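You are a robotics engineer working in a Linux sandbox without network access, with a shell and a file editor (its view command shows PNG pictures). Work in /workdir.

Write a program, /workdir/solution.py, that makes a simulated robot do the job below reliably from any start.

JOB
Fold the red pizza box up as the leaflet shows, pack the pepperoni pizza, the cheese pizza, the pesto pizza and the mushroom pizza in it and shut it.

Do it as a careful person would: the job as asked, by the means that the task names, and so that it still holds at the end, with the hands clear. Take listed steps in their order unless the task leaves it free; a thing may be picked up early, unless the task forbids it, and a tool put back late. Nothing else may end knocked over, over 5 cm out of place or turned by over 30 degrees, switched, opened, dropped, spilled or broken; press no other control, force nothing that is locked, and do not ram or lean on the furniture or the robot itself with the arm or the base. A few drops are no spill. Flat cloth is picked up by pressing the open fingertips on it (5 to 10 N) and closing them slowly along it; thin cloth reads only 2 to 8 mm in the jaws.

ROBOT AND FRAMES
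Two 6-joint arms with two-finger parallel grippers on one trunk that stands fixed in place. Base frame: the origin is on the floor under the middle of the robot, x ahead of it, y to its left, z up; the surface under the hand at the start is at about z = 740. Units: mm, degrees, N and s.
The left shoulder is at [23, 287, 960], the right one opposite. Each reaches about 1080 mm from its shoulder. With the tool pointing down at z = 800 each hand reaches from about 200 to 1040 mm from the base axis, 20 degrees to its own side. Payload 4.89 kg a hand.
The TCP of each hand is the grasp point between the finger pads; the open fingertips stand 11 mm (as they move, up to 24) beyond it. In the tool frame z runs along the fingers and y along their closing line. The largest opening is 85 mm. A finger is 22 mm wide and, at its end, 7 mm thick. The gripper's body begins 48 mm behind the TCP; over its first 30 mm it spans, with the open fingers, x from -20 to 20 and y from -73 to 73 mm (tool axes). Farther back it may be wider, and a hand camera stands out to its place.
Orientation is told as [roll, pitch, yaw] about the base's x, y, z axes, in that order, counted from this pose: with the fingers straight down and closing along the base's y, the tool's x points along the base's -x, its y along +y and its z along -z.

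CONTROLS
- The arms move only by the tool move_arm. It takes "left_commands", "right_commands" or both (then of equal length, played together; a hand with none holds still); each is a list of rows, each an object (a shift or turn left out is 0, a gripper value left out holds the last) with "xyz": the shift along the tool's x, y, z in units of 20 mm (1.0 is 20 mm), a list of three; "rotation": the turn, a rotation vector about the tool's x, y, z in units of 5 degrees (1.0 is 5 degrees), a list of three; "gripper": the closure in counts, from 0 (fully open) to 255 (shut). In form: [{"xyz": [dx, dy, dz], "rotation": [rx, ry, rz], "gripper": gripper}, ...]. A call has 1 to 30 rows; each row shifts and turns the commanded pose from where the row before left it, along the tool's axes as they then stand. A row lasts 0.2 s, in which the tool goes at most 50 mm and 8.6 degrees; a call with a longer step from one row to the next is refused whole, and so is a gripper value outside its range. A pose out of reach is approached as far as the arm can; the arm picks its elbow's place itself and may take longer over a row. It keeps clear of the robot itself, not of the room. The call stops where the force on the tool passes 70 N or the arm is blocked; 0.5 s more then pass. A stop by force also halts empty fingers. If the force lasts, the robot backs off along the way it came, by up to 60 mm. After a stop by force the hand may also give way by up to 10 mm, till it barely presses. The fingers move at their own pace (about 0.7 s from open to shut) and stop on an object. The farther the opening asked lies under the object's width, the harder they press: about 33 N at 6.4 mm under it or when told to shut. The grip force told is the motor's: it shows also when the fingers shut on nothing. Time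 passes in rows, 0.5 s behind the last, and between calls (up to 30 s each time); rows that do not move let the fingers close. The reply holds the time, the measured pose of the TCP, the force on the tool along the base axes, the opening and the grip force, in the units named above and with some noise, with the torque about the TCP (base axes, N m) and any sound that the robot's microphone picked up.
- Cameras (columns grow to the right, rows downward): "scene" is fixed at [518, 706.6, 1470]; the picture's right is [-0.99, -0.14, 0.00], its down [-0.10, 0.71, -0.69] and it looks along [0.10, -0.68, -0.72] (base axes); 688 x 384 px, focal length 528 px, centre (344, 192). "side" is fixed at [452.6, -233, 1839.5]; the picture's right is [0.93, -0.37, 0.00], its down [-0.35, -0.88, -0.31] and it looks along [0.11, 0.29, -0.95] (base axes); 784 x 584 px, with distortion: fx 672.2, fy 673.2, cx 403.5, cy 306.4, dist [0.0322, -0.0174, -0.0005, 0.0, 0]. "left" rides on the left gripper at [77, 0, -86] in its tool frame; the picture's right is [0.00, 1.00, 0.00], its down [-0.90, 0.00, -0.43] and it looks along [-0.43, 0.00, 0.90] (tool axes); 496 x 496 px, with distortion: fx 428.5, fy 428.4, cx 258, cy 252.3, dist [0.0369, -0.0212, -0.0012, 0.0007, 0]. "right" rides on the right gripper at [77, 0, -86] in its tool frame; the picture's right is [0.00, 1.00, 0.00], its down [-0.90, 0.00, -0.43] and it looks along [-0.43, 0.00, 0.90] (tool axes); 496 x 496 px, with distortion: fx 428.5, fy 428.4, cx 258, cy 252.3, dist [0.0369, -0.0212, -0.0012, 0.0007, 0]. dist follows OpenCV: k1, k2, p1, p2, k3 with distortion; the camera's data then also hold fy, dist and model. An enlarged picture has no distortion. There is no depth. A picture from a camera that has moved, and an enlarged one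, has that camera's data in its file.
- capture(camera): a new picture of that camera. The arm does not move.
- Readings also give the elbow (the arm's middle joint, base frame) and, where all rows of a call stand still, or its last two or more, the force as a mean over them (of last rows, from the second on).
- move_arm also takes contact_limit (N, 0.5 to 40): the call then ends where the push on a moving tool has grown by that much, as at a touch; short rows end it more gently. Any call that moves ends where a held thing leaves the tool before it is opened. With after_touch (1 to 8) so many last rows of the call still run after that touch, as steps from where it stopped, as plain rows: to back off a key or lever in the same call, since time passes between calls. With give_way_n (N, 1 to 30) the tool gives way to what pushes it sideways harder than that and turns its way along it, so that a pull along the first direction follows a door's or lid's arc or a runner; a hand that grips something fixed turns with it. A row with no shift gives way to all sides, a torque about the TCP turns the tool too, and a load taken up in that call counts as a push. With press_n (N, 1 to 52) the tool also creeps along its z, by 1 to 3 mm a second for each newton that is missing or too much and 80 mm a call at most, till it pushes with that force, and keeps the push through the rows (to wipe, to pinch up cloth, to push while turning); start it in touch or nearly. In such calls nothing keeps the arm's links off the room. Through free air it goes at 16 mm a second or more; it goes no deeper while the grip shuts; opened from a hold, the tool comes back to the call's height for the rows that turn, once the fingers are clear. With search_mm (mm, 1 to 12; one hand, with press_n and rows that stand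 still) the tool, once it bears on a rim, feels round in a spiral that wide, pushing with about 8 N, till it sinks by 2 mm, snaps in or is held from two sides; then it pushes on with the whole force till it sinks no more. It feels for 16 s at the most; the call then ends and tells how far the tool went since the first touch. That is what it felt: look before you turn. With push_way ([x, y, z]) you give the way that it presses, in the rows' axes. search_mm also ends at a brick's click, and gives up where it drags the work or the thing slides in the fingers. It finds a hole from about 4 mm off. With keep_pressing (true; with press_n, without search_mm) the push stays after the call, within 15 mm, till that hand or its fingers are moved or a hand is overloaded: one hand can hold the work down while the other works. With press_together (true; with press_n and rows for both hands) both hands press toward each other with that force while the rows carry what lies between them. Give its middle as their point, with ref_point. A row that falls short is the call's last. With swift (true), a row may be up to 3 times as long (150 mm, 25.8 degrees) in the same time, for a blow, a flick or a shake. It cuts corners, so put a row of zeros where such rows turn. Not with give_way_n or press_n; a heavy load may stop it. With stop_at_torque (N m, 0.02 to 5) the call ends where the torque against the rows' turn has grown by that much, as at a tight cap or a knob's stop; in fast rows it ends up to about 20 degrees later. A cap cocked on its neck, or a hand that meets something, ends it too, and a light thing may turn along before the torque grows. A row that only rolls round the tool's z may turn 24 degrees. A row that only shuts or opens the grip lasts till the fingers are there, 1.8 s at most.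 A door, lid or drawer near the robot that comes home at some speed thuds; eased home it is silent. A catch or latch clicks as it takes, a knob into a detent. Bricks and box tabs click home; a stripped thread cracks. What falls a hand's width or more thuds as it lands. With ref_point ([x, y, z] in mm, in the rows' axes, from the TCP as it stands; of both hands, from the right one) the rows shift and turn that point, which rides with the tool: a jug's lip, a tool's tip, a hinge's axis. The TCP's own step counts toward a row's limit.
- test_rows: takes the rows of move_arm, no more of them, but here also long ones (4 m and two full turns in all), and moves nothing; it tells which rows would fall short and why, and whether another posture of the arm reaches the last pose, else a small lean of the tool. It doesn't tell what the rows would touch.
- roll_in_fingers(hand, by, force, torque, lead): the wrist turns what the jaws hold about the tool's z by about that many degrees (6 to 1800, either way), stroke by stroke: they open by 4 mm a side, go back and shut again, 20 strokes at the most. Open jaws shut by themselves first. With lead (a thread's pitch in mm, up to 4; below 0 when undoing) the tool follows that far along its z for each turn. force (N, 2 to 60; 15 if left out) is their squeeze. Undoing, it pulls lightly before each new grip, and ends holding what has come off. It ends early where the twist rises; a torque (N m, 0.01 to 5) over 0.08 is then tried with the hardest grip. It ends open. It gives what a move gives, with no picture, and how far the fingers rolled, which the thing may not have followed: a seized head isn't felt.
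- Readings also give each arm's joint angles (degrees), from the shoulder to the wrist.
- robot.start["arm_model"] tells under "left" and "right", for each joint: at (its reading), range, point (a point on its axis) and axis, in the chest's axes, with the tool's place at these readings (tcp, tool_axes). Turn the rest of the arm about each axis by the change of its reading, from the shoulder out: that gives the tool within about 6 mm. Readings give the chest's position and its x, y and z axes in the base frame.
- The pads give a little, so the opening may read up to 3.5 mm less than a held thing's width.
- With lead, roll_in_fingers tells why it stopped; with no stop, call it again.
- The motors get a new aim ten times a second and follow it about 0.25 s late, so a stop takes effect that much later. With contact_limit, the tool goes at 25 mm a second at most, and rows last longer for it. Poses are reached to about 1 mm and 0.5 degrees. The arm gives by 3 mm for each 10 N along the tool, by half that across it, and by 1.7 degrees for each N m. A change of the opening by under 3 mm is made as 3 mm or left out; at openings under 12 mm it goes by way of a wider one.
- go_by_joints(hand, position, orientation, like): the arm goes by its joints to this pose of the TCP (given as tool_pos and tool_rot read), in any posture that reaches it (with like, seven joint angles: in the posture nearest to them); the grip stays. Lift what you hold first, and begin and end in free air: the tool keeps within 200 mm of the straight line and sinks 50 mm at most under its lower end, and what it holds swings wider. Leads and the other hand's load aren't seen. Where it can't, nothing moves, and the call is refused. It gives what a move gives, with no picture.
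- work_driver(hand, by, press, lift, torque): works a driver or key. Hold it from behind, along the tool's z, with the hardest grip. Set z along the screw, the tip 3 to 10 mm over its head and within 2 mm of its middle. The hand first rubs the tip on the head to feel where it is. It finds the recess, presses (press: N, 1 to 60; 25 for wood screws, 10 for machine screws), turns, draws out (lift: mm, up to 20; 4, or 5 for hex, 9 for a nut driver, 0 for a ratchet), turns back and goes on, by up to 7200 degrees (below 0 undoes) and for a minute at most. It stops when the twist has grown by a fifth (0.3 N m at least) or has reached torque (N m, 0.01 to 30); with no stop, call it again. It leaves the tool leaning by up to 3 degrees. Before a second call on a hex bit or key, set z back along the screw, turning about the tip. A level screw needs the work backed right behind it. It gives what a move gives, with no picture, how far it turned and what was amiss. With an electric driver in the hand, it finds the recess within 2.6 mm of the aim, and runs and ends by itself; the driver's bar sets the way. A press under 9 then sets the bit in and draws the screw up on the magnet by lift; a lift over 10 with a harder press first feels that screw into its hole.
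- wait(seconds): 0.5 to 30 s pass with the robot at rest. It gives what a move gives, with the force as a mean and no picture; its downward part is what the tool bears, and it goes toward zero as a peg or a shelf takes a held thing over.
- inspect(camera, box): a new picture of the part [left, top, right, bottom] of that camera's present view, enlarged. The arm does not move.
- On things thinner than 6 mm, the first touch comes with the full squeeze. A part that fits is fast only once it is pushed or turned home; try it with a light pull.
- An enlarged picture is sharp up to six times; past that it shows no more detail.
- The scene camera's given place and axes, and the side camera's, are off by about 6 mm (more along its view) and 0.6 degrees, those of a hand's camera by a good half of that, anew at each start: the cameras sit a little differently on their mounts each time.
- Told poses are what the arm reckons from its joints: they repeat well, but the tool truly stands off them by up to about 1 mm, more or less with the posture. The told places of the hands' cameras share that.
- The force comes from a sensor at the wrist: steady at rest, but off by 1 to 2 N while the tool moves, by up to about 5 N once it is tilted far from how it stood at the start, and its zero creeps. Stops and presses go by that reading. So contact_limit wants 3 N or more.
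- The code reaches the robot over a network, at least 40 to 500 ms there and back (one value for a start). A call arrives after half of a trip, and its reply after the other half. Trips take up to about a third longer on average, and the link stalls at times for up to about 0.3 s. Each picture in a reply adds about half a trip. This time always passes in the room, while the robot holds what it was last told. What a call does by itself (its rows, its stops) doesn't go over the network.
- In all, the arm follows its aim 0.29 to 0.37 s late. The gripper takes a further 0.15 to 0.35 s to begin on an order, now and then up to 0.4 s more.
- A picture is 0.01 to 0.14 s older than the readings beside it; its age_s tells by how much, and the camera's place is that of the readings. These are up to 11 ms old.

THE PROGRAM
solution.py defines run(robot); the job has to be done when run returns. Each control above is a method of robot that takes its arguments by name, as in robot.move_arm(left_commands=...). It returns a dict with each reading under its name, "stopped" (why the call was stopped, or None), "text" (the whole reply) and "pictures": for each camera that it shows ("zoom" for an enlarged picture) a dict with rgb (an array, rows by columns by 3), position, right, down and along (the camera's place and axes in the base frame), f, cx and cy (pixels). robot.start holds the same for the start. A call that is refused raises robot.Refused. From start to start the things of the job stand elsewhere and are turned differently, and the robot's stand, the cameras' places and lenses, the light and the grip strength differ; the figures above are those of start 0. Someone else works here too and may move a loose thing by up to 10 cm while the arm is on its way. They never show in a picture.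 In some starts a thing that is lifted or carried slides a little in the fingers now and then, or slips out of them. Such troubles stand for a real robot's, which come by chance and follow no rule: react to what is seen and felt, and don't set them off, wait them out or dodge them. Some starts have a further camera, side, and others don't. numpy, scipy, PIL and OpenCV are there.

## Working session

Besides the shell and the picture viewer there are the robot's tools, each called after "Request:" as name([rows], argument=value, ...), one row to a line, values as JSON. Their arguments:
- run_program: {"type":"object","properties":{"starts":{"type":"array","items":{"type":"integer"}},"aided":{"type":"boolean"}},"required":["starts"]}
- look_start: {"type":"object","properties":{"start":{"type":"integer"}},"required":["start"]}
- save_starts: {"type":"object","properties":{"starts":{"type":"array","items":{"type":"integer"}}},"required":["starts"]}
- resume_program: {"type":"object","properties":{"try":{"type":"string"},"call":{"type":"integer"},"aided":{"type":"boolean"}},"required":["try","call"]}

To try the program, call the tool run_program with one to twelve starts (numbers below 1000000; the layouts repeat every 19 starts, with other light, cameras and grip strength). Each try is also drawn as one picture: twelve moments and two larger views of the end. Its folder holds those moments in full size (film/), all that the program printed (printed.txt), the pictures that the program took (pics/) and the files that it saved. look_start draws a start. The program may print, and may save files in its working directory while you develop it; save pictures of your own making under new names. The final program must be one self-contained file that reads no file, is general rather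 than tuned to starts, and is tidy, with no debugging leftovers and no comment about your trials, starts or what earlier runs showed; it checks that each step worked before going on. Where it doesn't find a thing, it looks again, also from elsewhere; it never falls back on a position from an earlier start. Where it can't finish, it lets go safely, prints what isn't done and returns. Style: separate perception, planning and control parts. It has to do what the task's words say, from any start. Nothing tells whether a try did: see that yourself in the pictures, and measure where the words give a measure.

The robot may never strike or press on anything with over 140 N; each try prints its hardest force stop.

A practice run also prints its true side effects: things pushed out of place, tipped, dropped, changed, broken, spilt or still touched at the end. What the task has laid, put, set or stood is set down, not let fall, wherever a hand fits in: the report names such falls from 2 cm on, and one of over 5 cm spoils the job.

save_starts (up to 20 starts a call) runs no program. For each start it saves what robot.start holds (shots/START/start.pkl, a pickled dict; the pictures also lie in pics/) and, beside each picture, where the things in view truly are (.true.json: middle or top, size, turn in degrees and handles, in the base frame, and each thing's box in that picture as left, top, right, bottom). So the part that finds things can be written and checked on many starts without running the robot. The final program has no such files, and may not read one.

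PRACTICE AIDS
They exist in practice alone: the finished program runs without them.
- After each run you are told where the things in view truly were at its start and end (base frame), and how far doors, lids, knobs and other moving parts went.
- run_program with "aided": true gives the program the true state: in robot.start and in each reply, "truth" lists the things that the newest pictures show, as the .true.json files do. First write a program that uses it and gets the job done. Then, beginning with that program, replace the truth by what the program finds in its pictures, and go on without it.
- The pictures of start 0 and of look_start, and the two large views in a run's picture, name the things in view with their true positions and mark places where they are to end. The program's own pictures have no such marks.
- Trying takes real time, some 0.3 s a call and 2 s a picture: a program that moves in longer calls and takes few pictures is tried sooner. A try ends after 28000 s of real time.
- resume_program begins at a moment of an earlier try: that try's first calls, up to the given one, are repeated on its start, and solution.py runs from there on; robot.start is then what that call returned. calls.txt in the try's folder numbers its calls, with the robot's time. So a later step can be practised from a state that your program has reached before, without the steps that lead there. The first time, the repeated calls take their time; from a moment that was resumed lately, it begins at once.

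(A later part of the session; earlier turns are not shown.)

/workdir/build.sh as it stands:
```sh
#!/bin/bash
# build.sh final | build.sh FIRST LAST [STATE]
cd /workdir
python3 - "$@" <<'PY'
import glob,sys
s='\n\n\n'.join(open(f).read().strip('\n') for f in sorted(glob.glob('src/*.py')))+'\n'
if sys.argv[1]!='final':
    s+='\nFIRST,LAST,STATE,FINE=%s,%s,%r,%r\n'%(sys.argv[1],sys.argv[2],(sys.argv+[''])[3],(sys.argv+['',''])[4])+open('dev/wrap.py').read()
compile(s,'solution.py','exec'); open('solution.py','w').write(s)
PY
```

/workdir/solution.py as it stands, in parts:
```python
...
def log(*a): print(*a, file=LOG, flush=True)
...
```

```bash
cd /workdir && d=$(ls -d runs/[0-9]*_start* | tail -1); grep -E "OTHERWISE|FIT|70 N" $d/log.txt | sed -E "s/ +/ /g; s/'//g" | cut -c1-330; cat $d/printed.txt
```

```text
 FIT look err [ 1.3 -0.7] 0.0 sp [0.2 0.1 0.1] [99] 
 FIT look err [ 1. -0.8] -0.0 sp [0.1 0.1 0.1] [147] 
OTHERWISE True 50 30 {wall top: 91.3, inner wall: 87.7, front wall: 89.3, left front ear: 89.5, right wing: 96.8, left side: 89.2, flap: 55.8, lid: 32.6, left wing: 90.0, left back ear: 89.6}
 FIT look err [ 0.8 -0.4] -0.3 sp [0.3 0.2 0.1] [64] 
 FIT look err [ 1.6 -0.4] 0.3 sp [0.1 0.1 0.1] [183] 
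OTHERWISE False 87.0 93.0 {wall top: 91.2, inner wall: 87.8, front wall: 89.3, left front ear: 89.5, back wall: 87.0, left side: 89.3, flap: 85.2, lid: 94.2, left wing: 89.8, left back ear: 89.3}
The box is folded, packed and shut.
```

```bash
cd /workdir && ./build.sh final && awk 'length>120' solution.py; cp solution.py dev/solution_080.py; rm -rf dev/src_080; cp -r src dev/src_080; grep -c "log(\|truth\|open(" solution.py
```

```text
1
```

Request:
run_program(starts=[240,241,242,243,244,245,246,247,249,252,253,254])

```text
start 240: the program ran to its end; ended at 1164 s after 457 calls; force stops 0; side effects: none; picture: runs/080_start240/film.png
truly, at the start (base frame, mm): red pizza box middle [542.0, 34.0, 741.0], turned -84.0 degrees; pepperoni pizza middle [675.0, -300.0, 753.0], turned -165.0 degrees; red pizza box inside top [544.0, 34.0, 743.0], turned -84.0 degrees; cheese pizza middle [590.0, -323.0, 753.0], turned -125.0 degrees; pesto pizza middle [697.0, -385.0, 753.0], turned -85.0 degrees; mushroom pizza middle [612.0, -408.0, 753.0], turned -45.0 degrees; red pizza box back wall middle [649.0, 45.0, 741.0], turned to -0.0 degrees (shut 90.0, open 0.0); red pizza box right back ear middle [659.0, -57.0, 741.0], turned to 0.0 degrees (shut 90.0, open 0.0); red pizza box lid middle [751.0, 55.0, 741.0], turned to 0.0 degrees (shut 90.0, open 0.0); red pizza box left back ear middle [638.0, 146.0, 741.0], turned to 0.0 degrees (shut 90.0, open 0.0); red pizza box right side middle [553.0, -68.0, 741.0], turned to 0.0 degrees (shut 90.0, open 0.0); red pizza box right lid wing middle [763.0, -37.0, 741.0], turned to 0.0 degrees (shut 90.0, open 0.0); red pizza box left lid wing middle [744.0, 148.0, 741.0], turned to 0.0 degrees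 (shut 90.0, open 0.0); red pizza box left side middle [532.0, 135.0, 741.0], turned to 0.0 degrees (shut 90.0, open 0.0); red pizza box lid flap middle [848.0, 65.0, 741.0], turned to 0.0 degrees (shut 90.0, open 0.0); red pizza box front wall middle [436.0, 22.0, 741.0], turned to -0.0 degrees (shut 90.0, open 0.0)
truly, at the end (base frame, mm): red pizza box middle [590.0, 38.0, 741.0], turned -1.0 degrees; pepperoni pizza middle [621.0, 71.0, 751.0], turned -177.0 degrees; red pizza box inside top [590.0, 40.0, 743.0], turned -1.0 degrees; cheese pizza middle [559.0, 70.0, 751.0], turned -135.0 degrees; pesto pizza middle [621.0, 6.0, 751.0], turned -95.0 degrees; mushroom pizza middle [558.0, 7.0, 751.0], turned -46.0 degrees; red pizza box left lid wing middle [513.0, 44.0, 765.0], turned to 90.4 degrees (shut 90.0, open 0.0); red pizza box left side middle [508.0, 39.0, 762.0], turned to 89.3 degrees (shut 90.0, open 0.0); red pizza box lid middle [590.0, 45.0, 780.0], turned to 94.4 degrees (shut 90.0, open 0.0); red pizza box left back ear middle [532.0, 122.0, 762.0], turned to 89.3 degrees (shut 90.0, open 0.0); red pizza box wall top middle [589.0, -45.0, 783.0], turned to 90.4 degrees (shut 90.0, open 0.0); red pizza box left front ear middle [533.0, -45.0, 762.0], turned to 89.5 degrees (shut 90.0, open 0.0); red pizza box lid flap middle [589.0, -37.0, 762.0], turned to 85.0 degrees (shut 90.0, open 0.0); red pizza box inner wall middle [589.0, -41.0, 762.0], turned to 88.6 degrees (shut 90.0, open 0.0); red pizza box front wall middle [589.0, -49.0, 762.0], turned to 89.3 degrees (shut 90.0, open 0.0); red pizza box back wall middle [590.0, 126.0, 762.0], turned to 87.0 degrees (shut 90.0, open 0.0)
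truly, parts that move: red pizza box back wall turns from 90 (shut) to 0 (open) degrees: -0 at the start, -0 to 90.6 on the way, 87 at the end; red pizza box right back ear turns from 90 (shut) to 0 (open) degrees: 0 at the start, -25 to 150.2 on the way, 89.3 at the end; red pizza box lid turns from 90 (shut) to 0 (open) degrees: 0 at the start, -3.8 to 94.4 on the way, 94.4 at the end; red pizza box left back ear turns from 90 (shut) to 0 (open) degrees: 0 at the start, -27.9 to 150.9 on the way, 89.3 at the end; red pizza box right side turns from 90 (shut) to 0 (open) degrees: 0 at the start, 0 to 144.9 on the way, 89.3 at the end; red pizza box right lid wing turns from 90 (shut) to 0 (open) degrees: 0 at the start, 0 to 167 on the way, 97.2 at the end; red pizza box left lid wing turns from 90 (shut) to 0 (open) degrees: 0 at the start, -0.2 to 153 on the way, 90.4 at the end; red pizza box left side turns from 90 (shut) to 0 (open) degrees: 0 at the start, 0 to 146.3 on the way, 89.3 at the end
The box is folded, packed and shut.

start 241: the program ran to its end; ended at 1058 s after 401 calls; force stops 0; side effects: none; picture: runs/080_start241/film.png
truly, at the start (base frame, mm): red pizza box middle [598.0, 55.0, 741.0], turned -18.0 degrees; pepperoni pizza middle [675.0, -328.0, 753.0], turned 92.0 degrees; red pizza box inside top [599.0, 57.0, 743.0], turned -18.0 degrees; cheese pizza middle [671.0, -240.0, 753.0], turned 132.0 degrees; pesto pizza middle [587.0, -332.0, 753.0], turned 172.0 degrees; mushroom pizza middle [583.0, -244.0, 753.0], turned -148.0 degrees; red pizza box back wall middle [631.0, 157.0, 741.0], turned to -0.0 degrees (shut 90.0, open 0.0); red pizza box left side middle [501.0, 87.0, 741.0], turned to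 0.0 degrees (shut 90.0, open 0.0); red pizza box left back ear middle [534.0, 188.0, 741.0], turned to 0.0 degrees (shut 90.0, open 0.0); red pizza box right side middle [695.0, 23.0, 741.0], turned to 0.0 degrees (shut 90.0, open 0.0); red pizza box right back ear middle [728.0, 125.0, 741.0], turned to 0.0 degrees (shut 90.0, open 0.0); red pizza box front wall middle [565.0, -47.0, 741.0], turned to -0.0 degrees (shut 90.0, open 0.0); red pizza box lid middle [663.0, 254.0, 741.0], turned to 0.0 degrees (shut 90.0, open 0.0); pizza project tray middle [629.0, -286.0, 748.0], turned 92.0 degrees; red pizza box wall top middle [557.0, -70.0, 741.0], turned to -0.0 degrees (shut 90.0, open 0.0); red pizza box left lid wing middle [576.0, 285.0, 741.0], turned to 0.0 degrees (shut 90.0, open 0.0)
truly, at the end (base frame, mm): red pizza box middle [591.0, 36.0, 741.0], turned -2.0 degrees; pepperoni pizza middle [622.0, 67.0, 751.0], turned -178.0 degrees; red pizza box inside top [591.0, 38.0, 743.0], turned -2.0 degrees; cheese pizza middle [560.0, 71.0, 751.0], turned 142.0 degrees; pesto pizza middle [619.0, 3.0, 751.0], turned 172.0 degrees; mushroom pizza middle [558.0, 6.0, 751.0], turned -148.0 degrees; red pizza box left lid wing middle [515.0, 43.0, 766.0], turned to 92.0 degrees (shut 90.0, open 0.0); red pizza box left side middle [509.0, 39.0, 762.0], turned to 89.2 degrees (shut 90.0, open 0.0); red pizza box lid middle [591.0, 43.0, 781.0], turned to 93.9 degrees (shut 90.0, open 0.0); red pizza box left back ear middle [535.0, 121.0, 762.0], turned to 89.3 degrees (shut 90.0, open 0.0); red pizza box wall top middle [589.0, -47.0, 783.0], turned to 90.0 degrees (shut 90.0, open 0.0); red pizza box left front ear middle [532.0, -45.0, 762.0], turned to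 89.5 degrees (shut 90.0, open 0.0); red pizza box lid flap middle [589.0, -39.0, 764.0], turned to 85.5 degrees (shut 90.0, open 0.0); red pizza box inner wall middle [589.0, -43.0, 762.0], turned to 89.0 degrees (shut 90.0, open 0.0); red pizza box back wall middle [594.0, 124.0, 762.0], turned to 87.0 degrees (shut 90.0, open 0.0); red pizza box front wall middle [588.0, -51.0, 762.0], turned to 89.3 degrees (shut 90.0, open 0.0)
truly, parts that move: red pizza box back wall turns from 90 (shut) to 0 (open) degrees: -0 at the start, -0 to 90.6 on the way, 87 at the end; red pizza box left side turns from 90 (shut) to 0 (open) degrees: 0 at the start, 0 to 146.3 on the way, 89.2 at the end; red pizza box left back ear turns from 90 (shut) to 0 (open) degrees: 0 at the start, -27.9 to 152.6 on the way, 89.3 at the end; red pizza box right side turns from 90 (shut) to 0 (open) degrees: 0 at the start, 0 to 142.8 on the way, 89.2 at the end; red pizza box right back ear turns from 90 (shut) to 0 (open) degrees: 0 at the start, -19.1 to 150 on the way, 89.3 at the end; red pizza box front wall turns from 90 (shut) to 0 (open) degrees: -0 at the start, -0 to 90.7 on the way, 89.3 at the end; red pizza box lid turns from 90 (shut) to 0 (open) degrees: 0 at the start, -3.7 to 93.9 on the way, 93.9 at the end; red pizza box wall top turns from 90 (shut) to 0 (open) degrees: -0 at the start, -0 to 98.1 on the way, 90 at the end
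The box is folded, packed and shut.

start 242: the program ran to its end; ended at 1143 s after 421 calls; force stops 0; side effects: none; picture: runs/080_start242/film.png
truly, at the start (base frame, mm): red pizza box middle [427.0, -2.0, 741.0], turned -107.0 degrees; pepperoni pizza middle [446.0, -328.0, 753.0], turned 1.0 degrees; red pizza box inside top [429.0, -3.0, 743.0], turned -107.0 degrees; cheese pizza middle [534.0, -326.0, 753.0], turned 41.0 degrees; pesto pizza middle [444.0, -240.0, 753.0], turned 81.0 degrees; mushroom pizza middle [532.0, -238.0, 753.0], turned 121.0 degrees; pizza project tray middle [489.0, -283.0, 748.0], turned 1.0 degrees; red pizza box left back ear middle [558.0, 65.0, 741.0], turned to 0.0 degrees (shut 90.0, open 0.0); red pizza box left side middle [456.0, 96.0, 741.0], turned to 0.0 degrees (shut 90.0, open 0.0); red pizza box back wall middle [530.0, -33.0, 741.0], turned to -0.0 degrees (shut 90.0, open 0.0); red pizza box left lid wing middle [657.0, 26.0, 741.0], turned to 0.0 degrees (shut 90.0, open 0.0); red pizza box lid middle [628.0, -62.0, 741.0], turned to 0.0 degrees (shut 90.0, open 0.0); red pizza box left front ear middle [352.0, 126.0, 741.0], turned to -0.0 degrees (shut 90.0, open 0.0); red pizza box right back ear middle [500.0, -130.0, 741.0], turned to 0.0 degrees (shut 90.0, open 0.0); red pizza box right lid wing middle [604.0, -151.0, 741.0], turned to 0.0 degrees (shut 90.0, open 0.0); red pizza box lid flap middle [721.0, -89.0, 741.0], turned to 0.0 degrees (shut 90.0, open 0.0)
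truly, at the end (base frame, mm): red pizza box middle [586.0, 41.0, 741.0], turned -2.0 degrees; pepperoni pizza middle [617.0, 72.0, 751.0], turned 1.0 degrees; red pizza box inside top [586.0, 43.0, 743.0], turned -2.0 degrees; cheese pizza middle [556.0, 74.0, 751.0], turned 32.0 degrees; pesto pizza middle [616.0, 9.0, 751.0], turned 104.0 degrees; mushroom pizza middle [553.0, 11.0, 751.0], turned 118.0 degrees; red pizza box left lid wing middle [510.0, 48.0, 765.0], turned to 92.6 degrees (shut 90.0, open 0.0); red pizza box left side middle [504.0, 44.0, 762.0], turned to 89.3 degrees (shut 90.0, open 0.0); red pizza box lid middle [586.0, 48.0, 781.0], turned to 94.3 degrees (shut 90.0, open 0.0); red pizza box left back ear middle [530.0, 127.0, 762.0], turned to 89.3 degrees (shut 90.0, open 0.0); red pizza box left front ear middle [527.0, -40.0, 762.0], turned to 89.5 degrees (shut 90.0, open 0.0); red pizza box wall top middle [583.0, -42.0, 783.0], turned to 89.8 degrees (shut 90.0, open 0.0); red pizza box lid flap middle [583.0, -34.0, 763.0], turned to 85.2 degrees (shut 90.0, open 0.0); red pizza box inner wall middle [583.0, -38.0, 762.0], turned to 89.3 degrees (shut 90.0, open 0.0); red pizza box front wall middle [583.0, -46.0, 762.0], turned to 89.3 degrees (shut 90.0, open 0.0); red pizza box back wall middle [588.0, 129.0, 762.0], turned to 87.0 degrees (shut 90.0, open 0.0)
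truly, parts that move: red pizza box left back ear turns from 90 (shut) to 0 (open) degrees: 0 at the start, -35.2 to 149.8 on the way, 89.3 at the end; red pizza box left side turns from 90 (shut) to 0 (open) degrees: 0 at the start, 0 to 148.1 on the way, 89.3 at the end; red pizza box back wall turns from 90 (shut) to 0 (open) degrees: -0 at the start, -0 to 90.6 on the way, 87 at the end; red pizza box left lid wing turns from 90 (shut) to 0 (open) degrees: 0 at the start, -0.1 to 161.9 on the way, 92.6 at the end; red pizza box lid turns from 90 (shut) to 0 (open) degrees: 0 at the start, -2.9 to 94.3 on the way, 94.3 at the end; red pizza box left front ear turns from 90 (shut) to 0 (open) degrees: -0 at the start, -35.2 to 148 on the way, 89.5 at the end; red pizza box right back ear turns from 90 (shut) to 0 (open) degrees: 0 at the start, -23.6 to 150.1 on the way, 89.3 at the end; red pizza box right lid wing turns from 90 (shut) to 0 (open) degrees: 0 at the start, 0 to 164.5 on the way, 97 at the end
The box is folded, packed and shut.

start 243: the program ran to its end; ended at 1012 s after 379 calls; force stops 0; side effects: none; picture: runs/080_start243/film.png
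truly, at the start (base frame, mm): red pizza box middle [541.0, -13.0, 741.0], turned 40.0 degrees; pepperoni pizza middle [592.0, -323.0, 753.0], turned 155.0 degrees; red pizza box inside top [540.0, -12.0, 743.0], turned 40.0 degrees; cheese pizza middle [512.0, -285.0, 753.0], turned -165.0 degrees; pesto pizza middle [554.0, -402.0, 753.0], turned -125.0 degrees; mushroom pizza middle [475.0, -365.0, 753.0], turned -85.0 degrees; red pizza box front wall middle [610.0, -95.0, 741.0], turned to -0.0 degrees (shut 90.0, open 0.0); red pizza box right side middle [619.0, 53.0, 741.0], turned to 0.0 degrees (shut 90.0, open 0.0); red pizza box right front ear middle [689.0, -30.0, 741.0], turned to -0.0 degrees (shut 90.0, open 0.0); red pizza box wall top middle [626.0, -113.0, 741.0], turned to -0.0 degrees (shut 90.0, open 0.0); red pizza box inner wall middle [641.0, -131.0, 741.0], turned to 0.0 degrees (shut 90.0, open 0.0); red pizza box left side middle [463.0, -79.0, 741.0], turned to 0.0 degrees (shut 90.0, open 0.0); red pizza box left front ear middle [533.0, -162.0, 741.0], turned to -0.0 degrees (shut 90.0, open 0.0); pizza project tray middle [533.0, -344.0, 748.0], turned 155.0 degrees; red pizza box back wall middle [472.0, 69.0, 741.0], turned to -0.0 degrees (shut 90.0, open 0.0); red pizza box right back ear middle [550.0, 134.0, 741.0], turned to 0.0 degrees (shut 90.0, open 0.0)
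truly, at the end (base frame, mm): red pizza box middle [589.0, 37.0, 741.0], turned 0.0 degrees; pepperoni pizza middle [621.0, 69.0, 751.0], turned -176.0 degrees; red pizza box inside top [589.0, 39.0, 743.0], turned 0.0 degrees; cheese pizza middle [558.0, 69.0, 751.0], turned -165.0 degrees; pesto pizza middle [621.0, 5.0, 751.0], turned -155.0 degrees; mushroom pizza middle [558.0, 4.0, 751.0], turned -74.0 degrees; red pizza box left lid wing middle [512.0, 42.0, 765.0], turned to 90.2 degrees (shut 90.0, open 0.0); red pizza box left side middle [507.0, 37.0, 762.0], turned to 89.3 degrees (shut 90.0, open 0.0); red pizza box lid middle [589.0, 44.0, 781.0], turned to 94.3 degrees (shut 90.0, open 0.0); red pizza box left back ear middle [531.0, 121.0, 762.0], turned to 89.3 degrees (shut 90.0, open 0.0); red pizza box wall top middle [589.0, -46.0, 783.0], turned to 90.0 degrees (shut 90.0, open 0.0); red pizza box left front ear middle [533.0, -46.0, 762.0], turned to 89.5 degrees (shut 90.0, open 0.0); red pizza box lid flap middle [589.0, -38.0, 763.0], turned to 85.2 degrees (shut 90.0, open 0.0); red pizza box inner wall middle [589.0, -43.0, 762.0], turned to 89.0 degrees (shut 90.0, open 0.0); red pizza box back wall middle [589.0, 125.0, 762.0], turned to 87.0 degrees (shut 90.0, open 0.0); red pizza box front wall middle [589.0, -50.0, 762.0], turned to 89.3 degrees (shut 90.0, open 0.0)
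truly, parts that move: red pizza box front wall turns from 90 (shut) to 0 (open) degrees: -0 at the start, -0 to 90.7 on the way, 89.3 at the end; red pizza box right side turns from 90 (shut) to 0 (open) degrees: 0 at the start, 0 to 144.3 on the way, 89.3 at the end; red pizza box right front ear turns from 90 (shut) to 0 (open) degrees: -0 at the start, -23.4 to 149.2 on the way, 89.5 at the end; red pizza box wall top turns from 90 (shut) to 0 (open) degrees: -0 at the start, -0 to 98.3 on the way, 90 at the end; red pizza box inner wall turns from 90 (shut) to 0 (open) degrees: 0 at the start, 0 to 109.6 on the way, 89 at the end; red pizza box left side turns from 90 (shut) to 0 (open) degrees: 0 at the start, 0 to 145.8 on the way, 89.3 at the end; red pizza box left front ear turns from 90 (shut) to 0 (open) degrees: -0 at the start, -27.4 to 149.8 on the way, 89.5 at the end; red pizza box back wall turns from 90 (shut) to 0 (open) degrees: -0 at the start, -0 to 90.6 on the way, 87 at the end
The box is folded, packed and shut.

start 244: the program ran to its end; ended at 1218 s after 409 calls; force stops 0; side effects: none; picture: runs/080_start244/film.png
truly, at the start (base frame, mm): red pizza box middle [653.0, -82.0, 741.0], turned -94.0 degrees; pepperoni pizza middle [777.0, -291.0, 753.0], turned -164.0 degrees; red pizza box inside top [655.0, -82.0, 743.0], turned -94.0 degrees; cheese pizza middle [692.0, -315.0, 753.0], turned -124.0 degrees; pesto pizza middle [801.0, -375.0, 753.0], turned -84.0 degrees; mushroom pizza middle [717.0, -400.0, 753.0], turned -44.0 degrees; red pizza box left front ear middle [552.0, 27.0, 741.0], turned to -0.0 degrees (shut 90.0, open 0.0); red pizza box left side middle [660.0, 20.0, 741.0], turned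 to 0.0 degrees (shut 90.0, open 0.0); red pizza box front wall middle [546.0, -75.0, 741.0], turned to -0.0 degrees (shut 90.0, open 0.0); red pizza box wall top middle [523.0, -73.0, 741.0], turned to 0.0 degrees (shut 90.0, open 0.0); red pizza box inner wall middle [499.0, -71.0, 741.0], turned to 0.0 degrees (shut 90.0, open 0.0); red pizza box right front ear middle [538.0, -176.0, 741.0], turned to -0.0 degrees (shut 90.0, open 0.0); red pizza box left back ear middle [767.0, 12.0, 741.0], turned to 0.0 degrees (shut 90.0, open 0.0); red pizza box right side middle [646.0, -184.0, 741.0], turned to 0.0 degrees (shut 90.0, open 0.0); red pizza box back wall middle [760.0, -89.0, 741.0], turned to -0.0 degrees (shut 90.0, open 0.0); red pizza box right back ear middle [753.0, -191.0, 741.0], turned to 0.0 degrees (shut 90.0, open 0.0)
truly, at the end (base frame, mm): red pizza box middle [590.0, 39.0, 741.0], turned 0.0 degrees; pepperoni pizza middle [620.0, 71.0, 751.0], turned -144.0 degrees; red pizza box inside top [589.0, 40.0, 743.0], turned 0.0 degrees; cheese pizza middle [558.0, 70.0, 751.0], turned -91.0 degrees; pesto pizza middle [620.0, 8.0, 751.0], turned -54.0 degrees; mushroom pizza middle [559.0, 7.0, 751.0], turned -64.0 degrees; red pizza box left lid wing middle [514.0, 43.0, 766.0], turned to 95.8 degrees (shut 90.0, open 0.0); red pizza box left side middle [508.0, 38.0, 762.0], turned to 89.2 degrees (shut 90.0, open 0.0); red pizza box lid middle [589.0, 46.0, 781.0], turned to 93.9 degrees (shut 90.0, open 0.0); red pizza box left back ear middle [531.0, 122.0, 762.0], turned to 89.3 degrees (shut 90.0, open 0.0); red pizza box left front ear middle [534.0, -45.0, 762.0], turned to 89.5 degrees (shut 90.0, open 0.0); red pizza box wall top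 middle [590.0, -45.0, 783.0], turned to 90.0 degrees (shut 90.0, open 0.0); red pizza box lid flap middle [590.0, -36.0, 764.0], turned to 85.5 degrees (shut 90.0, open 0.0); red pizza box inner wall middle [590.0, -41.0, 762.0], turned to 89.0 degrees (shut 90.0, open 0.0); red pizza box front wall middle [590.0, -48.0, 762.0], turned to 89.3 degrees (shut 90.0, open 0.0); red pizza box back wall middle [589.0, 126.0, 762.0], turned to 87.0 degrees (shut 90.0, open 0.0)
truly, parts that move: red pizza box left front ear turns from 90 (shut) to 0 (open) degrees: -0 at the start, -27.9 to 147.3 on the way, 89.5 at the end; red pizza box left side turns from 90 (shut) to 0 (open) degrees: 0 at the start, 0 to 146.5 on the way, 89.2 at the end; red pizza box front wall turns from 90 (shut) to 0 (open) degrees: -0 at the start, -0 to 90.7 on the way, 89.3 at the end; red pizza box wall top turns from 90 (shut) to 0 (open) degrees: 0 at the start, 0 to 98.1 on the way, 90 at the end; red pizza box inner wall turns from 90 (shut) to 0 (open) degrees: 0 at the start, -1.3 to 108.2 on the way, 89 at the end; red pizza box right front ear turns from 90 (shut) to 0 (open) degrees: -0 at the start, -22.6 to 150.2 on the way, 89.5 at the end; red pizza box left back ear turns from 90 (shut) to 0 (open) degrees: 0 at the start, -27.9 to 151.3 on the way, 89.3 at the end; red pizza box right side turns from 90 (shut) to 0 (open) degrees: 0 at the start, 0 to 144 on the way, 89.2 at the end
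The box is folded, packed and shut.

start 245: the program ran to its end; ended at 1049 s after 389 calls; force stops 0; side effects: none; picture: runs/080_start245/film.png
truly, at the start (base frame, mm): red pizza box middle [720.0, -18.0, 741.0], turned 30.0 degrees; pepperoni pizza middle [760.0, -446.0, 753.0], turned 85.0 degrees; red pizza box inside top [719.0, -16.0, 743.0], turned 30.0 degrees; cheese pizza middle [767.0, -358.0, 753.0], turned 125.0 degrees; pesto pizza middle [672.0, -438.0, 753.0], turned 165.0 degrees; mushroom pizza middle [679.0, -351.0, 753.0], turned -155.0 degrees; pizza project tray middle [720.0, -398.0, 748.0], turned 85.0 degrees; red pizza box left back ear middle [578.0, 22.0, 741.0], turned to 0.0 degrees (shut 90.0, open 0.0); red pizza box left lid wing middle [533.0, 118.0, 741.0], turned to 0.0 degrees (shut 90.0, open 0.0); red pizza box back wall middle [666.0, 74.0, 741.0], turned to -0.0 degrees (shut 90.0, open 0.0); red pizza box left side middle [632.0, -70.0, 741.0], turned to 0.0 degrees (shut 90.0, open 0.0); red pizza box lid middle [614.0, 162.0, 741.0], turned to 0.0 degrees (shut 90.0, open 0.0); red pizza box right back ear middle [754.0, 126.0, 741.0], turned to 0.0 degrees (shut 90.0, open 0.0); red pizza box lid flap middle [565.0, 246.0, 741.0], turned to 0.0 degrees (shut 90.0, open 0.0); red pizza box right lid wing middle [693.0, 212.0, 741.0], turned to 0.0 degrees (shut 90.0, open 0.0); red pizza box left front ear middle [688.0, -163.0, 741.0], turned to -0.0 degrees (shut 90.0, open 0.0)
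truly, at the end (base frame, mm): red pizza box middle [591.0, 39.0, 741.0], turned 1.0 degrees; pepperoni pizza middle [622.0, 72.0, 751.0], turned 93.0 degrees; red pizza box inside top [591.0, 41.0, 743.0], turned 1.0 degrees; cheese pizza middle [560.0, 72.0, 751.0], turned 155.0 degrees; pesto pizza middle [623.0, 9.0, 751.0], turned 161.0 degrees; mushroom pizza middle [560.0, 8.0, 751.0], turned -160.0 degrees; red pizza box left lid wing middle [518.0, 43.0, 765.0], turned to 102.4 degrees (shut 90.0, open 0.0); red pizza box left side middle [510.0, 38.0, 762.0], turned to 89.4 degrees (shut 90.0, open 0.0); red pizza box lid middle [591.0, 46.0, 780.0], turned to 94.4 degrees (shut 90.0, open 0.0); red pizza box left back ear middle [532.0, 122.0, 762.0], turned to 89.3 degrees (shut 90.0, open 0.0); red pizza box wall top middle [592.0, -44.0, 782.0], turned to 90.8 degrees (shut 90.0, open 0.0); red pizza box left front ear middle [536.0, -45.0, 762.0], turned to 89.5 degrees (shut 90.0, open 0.0); red pizza box lid flap middle [592.0, -36.0, 762.0], turned to 85.0 degrees (shut 90.0, open 0.0); red pizza box inner wall middle [592.0, -40.0, 762.0], turned to 88.2 degrees (shut 90.0, open 0.0); red pizza box back wall middle [590.0, 127.0, 762.0], turned to 87.1 degrees (shut 90.0, open 0.0); red pizza box front wall middle [592.0, -47.0, 762.0], turned to 89.3 degrees (shut 90.0, open 0.0)
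truly, parts that move: red pizza box left back ear turns from 90 (shut) to 0 (open) degrees: 0 at the start, -27.4 to 151.5 on the way, 89.3 at the end; red pizza box left lid wing turns from 90 (shut) to 0 (open) degrees: 0 at the start, -0.1 to 172 on the way, 102.4 at the end; red pizza box back wall turns from 90 (shut) to 0 (open) degrees: -0 at the start, -0 to 90.6 on the way, 87.1 at the end; red pizza box left side turns from 90 (shut) to 0 (open) degrees: 0 at the start, 0 to 145.8 on the way, 89.4 at the end; red pizza box lid turns from 90 (shut) to 0 (open) degrees: 0 at the start, -8.1 to 94.4 on the way, 94.4 at the end; red pizza box right back ear turns from 90 (shut) to 0 (open) degrees: 0 at the start, -25.8 to 148.1 on the way, 89.3 at the end; red pizza box lid flap turns from 90 (shut) to 0 (open) degrees: 0 at the start, -2.8 to 101.6 on the way, 85 at the end; red pizza box right lid wing turns from 90 (shut) to 0 (open) degrees: 0 at the start, 0 to 172 on the way, 102.5 at the end
The box is folded, packed and shut.

start 246: the program ran to its end; ended at 1057 s after 389 calls; force stops 0; side effects: none; picture: runs/080_start246/film.png
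truly, at the start (base frame, mm): red pizza box middle [593.0, -28.0, 741.0], turned -29.0 degrees; pepperoni pizza middle [722.0, -379.0, 753.0], turned 104.0 degrees; red pizza box inside top [593.0, -27.0, 743.0], turned -29.0 degrees; cheese pizza middle [701.0, -294.0, 753.0], turned 144.0 degrees; pesto pizza middle [636.0, -400.0, 753.0], turned -176.0 degrees; mushroom pizza middle [615.0, -315.0, 753.0], turned -136.0 degrees; red pizza box left side middle [504.0, 22.0, 741.0], turned to 0.0 degrees (shut 90.0, open 0.0); red pizza box back wall middle [645.0, 65.0, 741.0], turned to -0.0 degrees (shut 90.0, open 0.0); red pizza box left back ear middle [556.0, 115.0, 741.0], turned to 0.0 degrees (shut 90.0, open 0.0); red pizza box front wall middle [540.0, -122.0, 741.0], turned to -0.0 degrees (shut 90.0, open 0.0); red pizza box left front ear middle [450.0, -73.0, 741.0], turned to -0.0 degrees (shut 90.0, open 0.0); red pizza box right side middle [682.0, -78.0, 741.0], turned to 0.0 degrees (shut 90.0, open 0.0); red pizza box wall top middle [528.0, -142.0, 741.0], turned to -0.0 degrees (shut 90.0, open 0.0); red pizza box right back ear middle [734.0, 15.0, 741.0], turned to 0.0 degrees (shut 90.0, open 0.0); red pizza box inner wall middle [517.0, -163.0, 741.0], turned to 0.0 degrees (shut 90.0, open 0.0); red pizza box right front ear middle [628.0, -173.0, 741.0], turned to -0.0 degrees (shut 90.0, open 0.0)
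truly, at the end (base frame, mm): red pizza box middle [591.0, 32.0, 741.0], turned -2.0 degrees; pepperoni pizza middle [623.0, 64.0, 751.0], turned 124.0 degrees; red pizza box inside top [591.0, 34.0, 743.0], turned -2.0 degrees; cheese pizza middle [560.0, 65.0, 751.0], turned 174.0 degrees; pesto pizza middle [621.0, 1.0, 751.0], turned -176.0 degrees; mushroom pizza middle [557.0, 2.0, 751.0], turned -136.0 degrees; red pizza box left lid wing middle [514.0, 40.0, 765.0], turned to 89.3 degrees (shut 90.0, open 0.0); red pizza box left side middle [509.0, 35.0, 762.0], turned to 89.6 degrees (shut 90.0, open 0.0); red pizza box lid middle [591.0, 39.0, 781.0], turned to 94.3 degrees (shut 90.0, open 0.0); red pizza box left back ear middle [535.0, 118.0, 762.0], turned to 89.3 degrees (shut 90.0, open 0.0); red pizza box wall top middle [588.0, -51.0, 782.0], turned to 92.8 degrees (shut 90.0, open 0.0); red pizza box left front ear middle [532.0, -49.0, 762.0], turned to 89.5 degrees (shut 90.0, open 0.0); red pizza box back wall middle [594.0, 120.0, 762.0], turned to 87.0 degrees (shut 90.0, open 0.0); red pizza box lid flap middle [588.0, -43.0, 763.0], turned to 85.2 degrees (shut 90.0, open 0.0); red pizza box inner wall middle [588.0, -47.0, 762.0], turned to 86.2 degrees (shut 90.0, open 0.0); red pizza box front wall middle [588.0, -55.0, 762.0], turned to 89.3 degrees (shut 90.0, open 0.0)
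truly, parts that move: red pizza box left side turns from 90 (shut) to 0 (open) degrees: 0 at the start, 0 to 150.1 on the way, 89.6 at the end; red pizza box back wall turns from 90 (shut) to 0 (open) degrees: -0 at the start, -0 to 90.6 on the way, 87 at the end; red pizza box left back ear turns from 90 (shut) to 0 (open) degrees: 0 at the start, -43.6 to 155.7 on the way, 89.3 at the end; red pizza box front wall turns from 90 (shut) to 0 (open) degrees: -0 at the start, -0 to 90.7 on the way, 89.3 at the end; red pizza box left front ear turns from 90 (shut) to 0 (open) degrees: -0 at the start, -43.7 to 151.1 on the way, 89.5 at the end; red pizza box right side turns from 90 (shut) to 0 (open) degrees: 0 at the start, 0 to 143.5 on the way, 89.4 at the end; red pizza box wall top turns from 90 (shut) to 0 (open) degrees: -0 at the start, -0 to 98.2 on the way, 92.8 at the end; red pizza box right back ear turns from 90 (shut) to 0 (open) degrees: 0 at the start, -21.1 to 151.2 on the way, 89.3 at the end
The box is folded, packed and shut.

start 247: the program ran to its end; ended at 1199 s after 422 calls; force stops 0; side effects: none; picture: runs/080_start247/film.png
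truly, at the start (base frame, mm): red pizza box middle [496.0, 100.0, 741.0], turned -105.0 degrees; pepperoni pizza middle [626.0, -300.0, 753.0], turned 74.0 degrees; red pizza box inside top [498.0, 99.0, 743.0], turned -105.0 degrees; cheese pizza middle [650.0, -215.0, 753.0], turned 114.0 degrees; pesto pizza middle [541.0, -275.0, 753.0], turned 154.0 degrees; mushroom pizza middle [566.0, -191.0, 753.0], turned -166.0 degrees; pizza project tray middle [596.0, -245.0, 748.0], turned 74.0 degrees; red pizza box back wall middle [600.0, 72.0, 741.0], turned to -0.0 degrees (shut 90.0, open 0.0); red pizza box right back ear middle [572.0, -26.0, 741.0], turned to 0.0 degrees (shut 90.0, open 0.0); red pizza box right side middle [469.0, 1.0, 741.0], turned to 0.0 degrees (shut 90.0, open 0.0); red pizza box left back ear middle [626.0, 170.0, 741.0], turned to 0.0 degrees (shut 90.0, open 0.0); red pizza box left side middle [523.0, 199.0, 741.0], turned to 0.0 degrees (shut 90.0, open 0.0); red pizza box lid middle [698.0, 45.0, 741.0], turned to 0.0 degrees (shut 90.0, open 0.0); red pizza box front wall middle [393.0, 128.0, 741.0], turned to -0.0 degrees (shut 90.0, open 0.0); red pizza box right lid wing middle [676.0, -45.0, 741.0], turned to 0.0 degrees (shut 90.0, open 0.0); red pizza box left lid wing middle [725.0, 134.0, 741.0], turned to 0.0 degrees (shut 90.0, open 0.0)
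truly, at the end (base frame, mm): red pizza box middle [590.0, 84.0, 741.0], turned -1.0 degrees; pepperoni pizza middle [622.0, 115.0, 751.0], turned 83.0 degrees; red pizza box inside top [590.0, 85.0, 743.0], turned -1.0 degrees; cheese pizza middle [560.0, 117.0, 751.0], turned 113.0 degrees; pesto pizza middle [620.0, 52.0, 751.0], turned -177.0 degrees; mushroom pizza middle [558.0, 53.0, 751.0], turned -166.0 degrees; red pizza box left lid wing middle [517.0, 89.0, 765.0], turned to 102.2 degrees (shut 90.0, open 0.0); red pizza box left side middle [509.0, 85.0, 762.0], turned to 89.3 degrees (shut 90.0, open 0.0); red pizza box lid middle [590.0, 91.0, 781.0], turned to 94.1 degrees (shut 90.0, open 0.0); red pizza box left back ear middle [533.0, 168.0, 762.0], turned to 89.3 degrees (shut 90.0, open 0.0); red pizza box left front ear middle [533.0, 1.0, 762.0], turned to 89.5 degrees (shut 90.0, open 0.0); red pizza box wall top middle [589.0, 0.0, 783.0], turned to 90.5 degrees (shut 90.0, open 0.0); red pizza box back wall middle [592.0, 171.0, 762.0], turned to 87.0 degrees (shut 90.0, open 0.0); red pizza box lid flap middle [589.0, 8.0, 763.0], turned to 85.3 degrees (shut 90.0, open 0.0); red pizza box inner wall middle [589.0, 4.0, 762.0], turned to 88.5 degrees (shut 90.0, open 0.0); red pizza box front wall middle [589.0, -3.0, 762.0], turned to 89.3 degrees (shut 90.0, open 0.0)
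truly, parts that move: red pizza box back wall turns from 90 (shut) to 0 (open) degrees: -0 at the start, -0 to 90.6 on the way, 87 at the end; red pizza box right back ear turns from 90 (shut) to 0 (open) degrees: 0 at the start, -26.9 to 149.6 on the way, 89.3 at the end; red pizza box right side turns from 90 (shut) to 0 (open) degrees: 0 at the start, 0 to 145.6 on the way, 89.3 at the end; red pizza box left back ear turns from 90 (shut) to 0 (open) degrees: 0 at the start, -28 to 149.7 on the way, 89.3 at the end; red pizza box left side turns from 90 (shut) to 0 (open) degrees: 0 at the start, 0 to 146.5 on the way, 89.3 at the end; red pizza box lid turns from 90 (shut) to 0 (open) degrees: 0 at the start, -4.5 to 94.1 on the way, 94.1 at the end; red pizza box front wall turns from 90 (shut) to 0 (open) degrees: -0 at the start, -0 to 90.6 on the way, 89.3 at the end; red pizza box right lid wing turns from 90 (shut) to 0 (open) degrees: 0 at the start, -0.1 to 164.1 on the way, 95.2 at the end
The box is folded, packed and shut.

start 249: the program ran to its end; ended at 1243 s after 394 calls; force stops 0; side effects: none; picture: runs/080_start249/film.png
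truly, at the start (base frame, mm): red pizza box middle [475.0, -31.0, 741.0], turned -51.0 degrees; pepperoni pizza middle [450.0, -464.0, 753.0], turned 18.0 degrees; red pizza box inside top [476.0, -30.0, 743.0], turned -51.0 degrees; cheese pizza middle [534.0, -438.0, 753.0], turned 58.0 degrees; pesto pizza middle [423.0, -381.0, 753.0], turned 98.0 degrees; mushroom pizza middle [507.0, -354.0, 753.0], turned 138.0 degrees; red pizza box back wall middle [558.0, 37.0, 741.0], turned to -0.0 degrees (shut 90.0, open 0.0); red pizza box right back ear middle [622.0, -43.0, 741.0], turned to 0.0 degrees (shut 90.0, open 0.0); red pizza box right side middle [539.0, -110.0, 741.0], turned to 0.0 degrees (shut 90.0, open 0.0); red pizza box lid middle [637.0, 101.0, 741.0], turned to 0.0 degrees (shut 90.0, open 0.0); red pizza box right lid wing middle [698.0, 31.0, 741.0], turned to 0.0 degrees (shut 90.0, open 0.0); red pizza box left back ear middle [493.0, 116.0, 741.0], turned to 0.0 degrees (shut 90.0, open 0.0); red pizza box left side middle [410.0, 49.0, 741.0], turned to 0.0 degrees (shut 90.0, open 0.0); red pizza box front wall middle [391.0, -98.0, 741.0], turned to -0.0 degrees (shut 90.0, open 0.0); red pizza box right front ear middle [455.0, -178.0, 741.0], turned to -0.0 degrees (shut 90.0, open 0.0); red pizza box left lid wing middle [581.0, 175.0, 741.0], turned to 0.0 degrees (shut 90.0, open 0.0)
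truly, at the end (base frame, mm): red pizza box middle [589.0, 35.0, 741.0], turned -1.0 degrees; pepperoni pizza middle [620.0, 66.0, 751.0], turned 18.0 degrees; red pizza box inside top [589.0, 37.0, 743.0], turned -1.0 degrees; cheese pizza middle [558.0, 68.0, 751.0], turned 28.0 degrees; pesto pizza middle [618.0, 3.0, 751.0], turned 89.0 degrees; mushroom pizza middle [556.0, 4.0, 751.0], turned 138.0 degrees; red pizza box left lid wing middle [512.0, 42.0, 764.0], turned to 91.6 degrees (shut 90.0, open 0.0); red pizza box left side middle [507.0, 37.0, 762.0], turned to 89.4 degrees (shut 90.0, open 0.0); red pizza box lid middle [589.0, 42.0, 780.0], turned to 94.6 degrees (shut 90.0, open 0.0); red pizza box left back ear middle [532.0, 120.0, 762.0], turned to 89.3 degrees (shut 90.0, open 0.0); red pizza box left front ear middle [531.0, -47.0, 762.0], turned to 89.5 degrees (shut 90.0, open 0.0); red pizza box wall top middle [587.0, -48.0, 782.0], turned to 90.7 degrees (shut 90.0, open 0.0); red pizza box back wall middle [590.0, 123.0, 762.0], turned to 87.0 degrees (shut 90.0, open 0.0); red pizza box lid flap middle [587.0, -40.0, 762.0], turned to 84.8 degrees (shut 90.0, open 0.0); red pizza box inner wall middle [587.0, -44.0, 762.0], turned to 88.3 degrees (shut 90.0, open 0.0); red pizza box front wall middle [587.0, -52.0, 762.0], turned to 89.3 degrees (shut 90.0, open 0.0)
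truly, parts that move: red pizza box back wall turns from 90 (shut) to 0 (open) degrees: -0 at the start, -0 to 90.6 on the way, 87 at the end; red pizza box right back ear turns from 90 (shut) to 0 (open) degrees: 0 at the start, -19.9 to 150.9 on the way, 89.3 at the end; red pizza box right side turns from 90 (shut) to 0 (open) degrees: 0 at the start, 0 to 143 on the way, 89.4 at the end; red pizza box lid turns from 90 (shut) to 0 (open) degrees: 0 at the start, -3 to 94.6 on the way, 94.6 at the end; red pizza box right lid wing turns from 90 (shut) to 0 (open) degrees: 0 at the start, 0 to 154 on the way, 91.5 at the end; red pizza box left back ear turns from 90 (shut) to 0 (open) degrees: 0 at the start, -40.2 to 152.1 on the way, 89.3 at the end; red pizza box left side turns from 90 (shut) to 0 (open) degrees: 0 at the start, 0 to 149.3 on the way, 89.4 at the end; red pizza box front wall turns from 90 (shut) to 0 (open) degrees: -0 at the start, -0 to 90.7 on the way, 89.3 at the end
The box is folded, packed and shut.

start 252: the program ran to its end; ended at 1095 s after 390 calls; force stops 0; side effects: none; picture: runs/080_start252/film.png
truly, at the start (base frame, mm): red pizza box middle [417.0, 112.0, 741.0], turned -33.0 degrees; pepperoni pizza middle [382.0, -189.0, 753.0], turned -86.0 degrees; red pizza box inside top [418.0, 114.0, 743.0], turned -33.0 degrees; cheese pizza middle [388.0, -276.0, 753.0], turned -46.0 degrees; pesto pizza middle [470.0, -183.0, 753.0], turned -6.0 degrees; mushroom pizza middle [476.0, -271.0, 753.0], turned 34.0 degrees; red pizza box right back ear middle [560.0, 146.0, 741.0], turned to 0.0 degrees (shut 90.0, open 0.0); red pizza box right side middle [502.0, 57.0, 741.0], turned to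 0.0 degrees (shut 90.0, open 0.0); red pizza box right lid wing middle [611.0, 239.0, 741.0], turned to 0.0 degrees (shut 90.0, open 0.0); pizza box leaflet middle [858.0, 81.0, 873.0], turned -94.0 degrees; red pizza box back wall middle [476.0, 202.0, 741.0], turned to -0.0 degrees (shut 90.0, open 0.0); red pizza box lid middle [531.0, 288.0, 741.0], turned to 0.0 degrees (shut 90.0, open 0.0); red pizza box right front ear middle [443.0, -34.0, 741.0], turned to -0.0 degrees (shut 90.0, open 0.0); pizza project tray middle [429.0, -230.0, 748.0], turned -86.0 degrees; red pizza box lid flap middle [585.0, 369.0, 741.0], turned to 0.0 degrees (shut 90.0, open 0.0); red pizza box left back ear middle [390.0, 257.0, 741.0], turned to 0.0 degrees (shut 90.0, open 0.0)
truly, at the end (base frame, mm): red pizza box middle [576.0, 82.0, 741.0], turned -2.0 degrees; pepperoni pizza middle [606.0, 113.0, 751.0], turned -76.0 degrees; red pizza box inside top [576.0, 83.0, 743.0], turned -2.0 degrees; cheese pizza middle [545.0, 116.0, 751.0], turned -26.0 degrees; pesto pizza middle [605.0, 49.0, 751.0], turned -6.0 degrees; mushroom pizza middle [543.0, 52.0, 751.0], turned 34.0 degrees; red pizza box left lid wing middle [499.0, 89.0, 765.0], turned to 91.4 degrees (shut 90.0, open 0.0); red pizza box left side middle [494.0, 85.0, 762.0], turned to 89.3 degrees (shut 90.0, open 0.0); red pizza box lid middle [576.0, 89.0, 781.0], turned to 94.1 degrees (shut 90.0, open 0.0); red pizza box left back ear middle [521.0, 167.0, 762.0], turned to 89.3 degrees (shut 90.0, open 0.0); red pizza box left front ear middle [517.0, 0.0, 762.0], turned to 89.5 degrees (shut 90.0, open 0.0); red pizza box wall top middle [573.0, -2.0, 783.0], turned to 90.5 degrees (shut 90.0, open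 0.0); red pizza box lid flap middle [573.0, 6.0, 763.0], turned to 85.4 degrees (shut 90.0, open 0.0); red pizza box back wall middle [579.0, 169.0, 762.0], turned to 87.0 degrees (shut 90.0, open 0.0); red pizza box inner wall middle [573.0, 2.0, 762.0], turned to 88.5 degrees (shut 90.0, open 0.0); red pizza box front wall middle [573.0, -5.0, 762.0], turned to 89.3 degrees (shut 90.0, open 0.0)
truly, parts that move: red pizza box right back ear turns from 90 (shut) to 0 (open) degrees: 0 at the start, -21.9 to 151.2 on the way, 89.3 at the end; red pizza box right side turns from 90 (shut) to 0 (open) degrees: 0 at the start, 0 to 143.8 on the way, 89.3 at the end; red pizza box right lid wing turns from 90 (shut) to 0 (open) degrees: 0 at the start, -0.2 to 166 on the way, 96 at the end; red pizza box back wall turns from 90 (shut) to 0 (open) degrees: -0 at the start, -0 to 90.6 on the way, 87 at the end; red pizza box lid turns from 90 (shut) to 0 (open) degrees: 0 at the start, -4.8 to 94.1 on the way, 94.1 at the end; red pizza box right front ear turns from 90 (shut) to 0 (open) degrees: -0 at the start, -21.9 to 151.5 on the way, 89.5 at the end; red pizza box lid flap turns from 90 (shut) to 0 (open) degrees: 0 at the start, -2 to 112.7 on the way, 85.4 at the end; red pizza box left back ear turns from 90 (shut) to 0 (open) degrees: 0 at the start, -31.5 to 155.5 on the way, 89.3 at the end
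The box is folded, packed and shut.

start 253: the program ran to its end; ended at 1011 s after 397 calls; force stops 0; side effects: none; picture: runs/080_start253/film.png
truly, at the start (base frame, mm): red pizza box middle [708.0, 99.0, 741.0], turned 46.0 degrees; pepperoni pizza middle [784.0, -296.0, 753.0], turned 159.0 degrees; red pizza box inside top [707.0, 101.0, 743.0], turned 46.0 degrees; cheese pizza middle [702.0, -264.0, 753.0], turned -161.0 degrees; pesto pizza middle [752.0, -378.0, 753.0], turned -121.0 degrees; mushroom pizza middle [670.0, -346.0, 753.0], turned -81.0 degrees; red pizza box back wall middle [631.0, 174.0, 741.0], turned to -0.0 degrees (shut 90.0, open 0.0); red pizza box left back ear middle [560.0, 101.0, 741.0], turned to 0.0 degrees (shut 90.0, open 0.0); red pizza box left side middle [637.0, 26.0, 741.0], turned to 0.0 degrees (shut 90.0, open 0.0); red pizza box lid middle [558.0, 246.0, 741.0], turned to 0.0 degrees (shut 90.0, open 0.0); red pizza box right back ear middle [703.0, 247.0, 741.0], turned to 0.0 degrees (shut 90.0, open 0.0); red pizza box left lid wing middle [491.0, 181.0, 741.0], turned to 0.0 degrees (shut 90.0, open 0.0); red pizza box right side middle [779.0, 173.0, 741.0], turned to 0.0 degrees (shut 90.0, open 0.0); red pizza box front wall middle [785.0, 25.0, 741.0], turned to -0.0 degrees (shut 90.0, open 0.0); red pizza box left front ear middle [715.0, -50.0, 741.0], turned to -0.0 degrees (shut 90.0, open 0.0); red pizza box right lid wing middle [621.0, 314.0, 741.0], turned to 0.0 degrees (shut 90.0, open 0.0)
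truly, at the end (base frame, mm): red pizza box middle [589.0, 32.0, 741.0], turned 0.0 degrees; pepperoni pizza middle [619.0, 64.0, 751.0], turned -162.0 degrees; red pizza box inside top [589.0, 33.0, 743.0], turned 0.0 degrees; cheese pizza middle [558.0, 64.0, 751.0], turned -172.0 degrees; pesto pizza middle [620.0, 0.0, 751.0], turned -82.0 degrees; mushroom pizza middle [558.0, 0.0, 751.0], turned -82.0 degrees; red pizza box left lid wing middle [514.0, 36.0, 765.0], turned to 96.9 degrees (shut 90.0, open 0.0); red pizza box left side middle [507.0, 32.0, 762.0], turned to 89.3 degrees (shut 90.0, open 0.0); red pizza box lid middle [589.0, 39.0, 781.0], turned to 94.3 degrees (shut 90.0, open 0.0); red pizza box left back ear middle [530.0, 115.0, 762.0], turned to 89.3 degrees (shut 90.0, open 0.0); red pizza box wall top middle [589.0, -52.0, 783.0], turned to 90.5 degrees (shut 90.0, open 0.0); red pizza box left front ear middle [533.0, -52.0, 762.0], turned to 89.5 degrees (shut 90.0, open 0.0); red pizza box back wall middle [589.0, 119.0, 762.0], turned to 87.1 degrees (shut 90.0, open 0.0); red pizza box lid flap middle [589.0, -43.0, 762.0], turned to 85.1 degrees (shut 90.0, open 0.0); red pizza box inner wall middle [589.0, -48.0, 762.0], turned to 88.5 degrees (shut 90.0, open 0.0); red pizza box front wall middle [589.0, -55.0, 762.0], turned to 89.3 degrees (shut 90.0, open 0.0)
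truly, parts that move: red pizza box back wall turns from 90 (shut) to 0 (open) degrees: -0 at the start, -0 to 90.6 on the way, 87.1 at the end; red pizza box left back ear turns from 90 (shut) to 0 (open) degrees: 0 at the start, -27.9 to 151 on the way, 89.3 at the end; red pizza box left side turns from 90 (shut) to 0 (open) degrees: 0 at the start, 0 to 146.4 on the way, 89.3 at the end; red pizza box lid turns from 90 (shut) to 0 (open) degrees: 0 at the start, -4.9 to 94.3 on the way, 94.3 at the end; red pizza box right back ear turns from 90 (shut) to 0 (open) degrees: 0 at the start, -23.5 to 151.7 on the way, 89.3 at the end; red pizza box left lid wing turns from 90 (shut) to 0 (open) degrees: 0 at the start, -0.1 to 166.3 on the way, 96.9 at the end; red pizza box right side turns from 90 (shut) to 0 (open) degrees: 0 at the start, 0 to 144.4 on the way, 89.3 at the end; red pizza box front wall turns from 90 (shut) to 0 (open) degrees: -0 at the start, -0 to 90.7 on the way, 89.3 at the end
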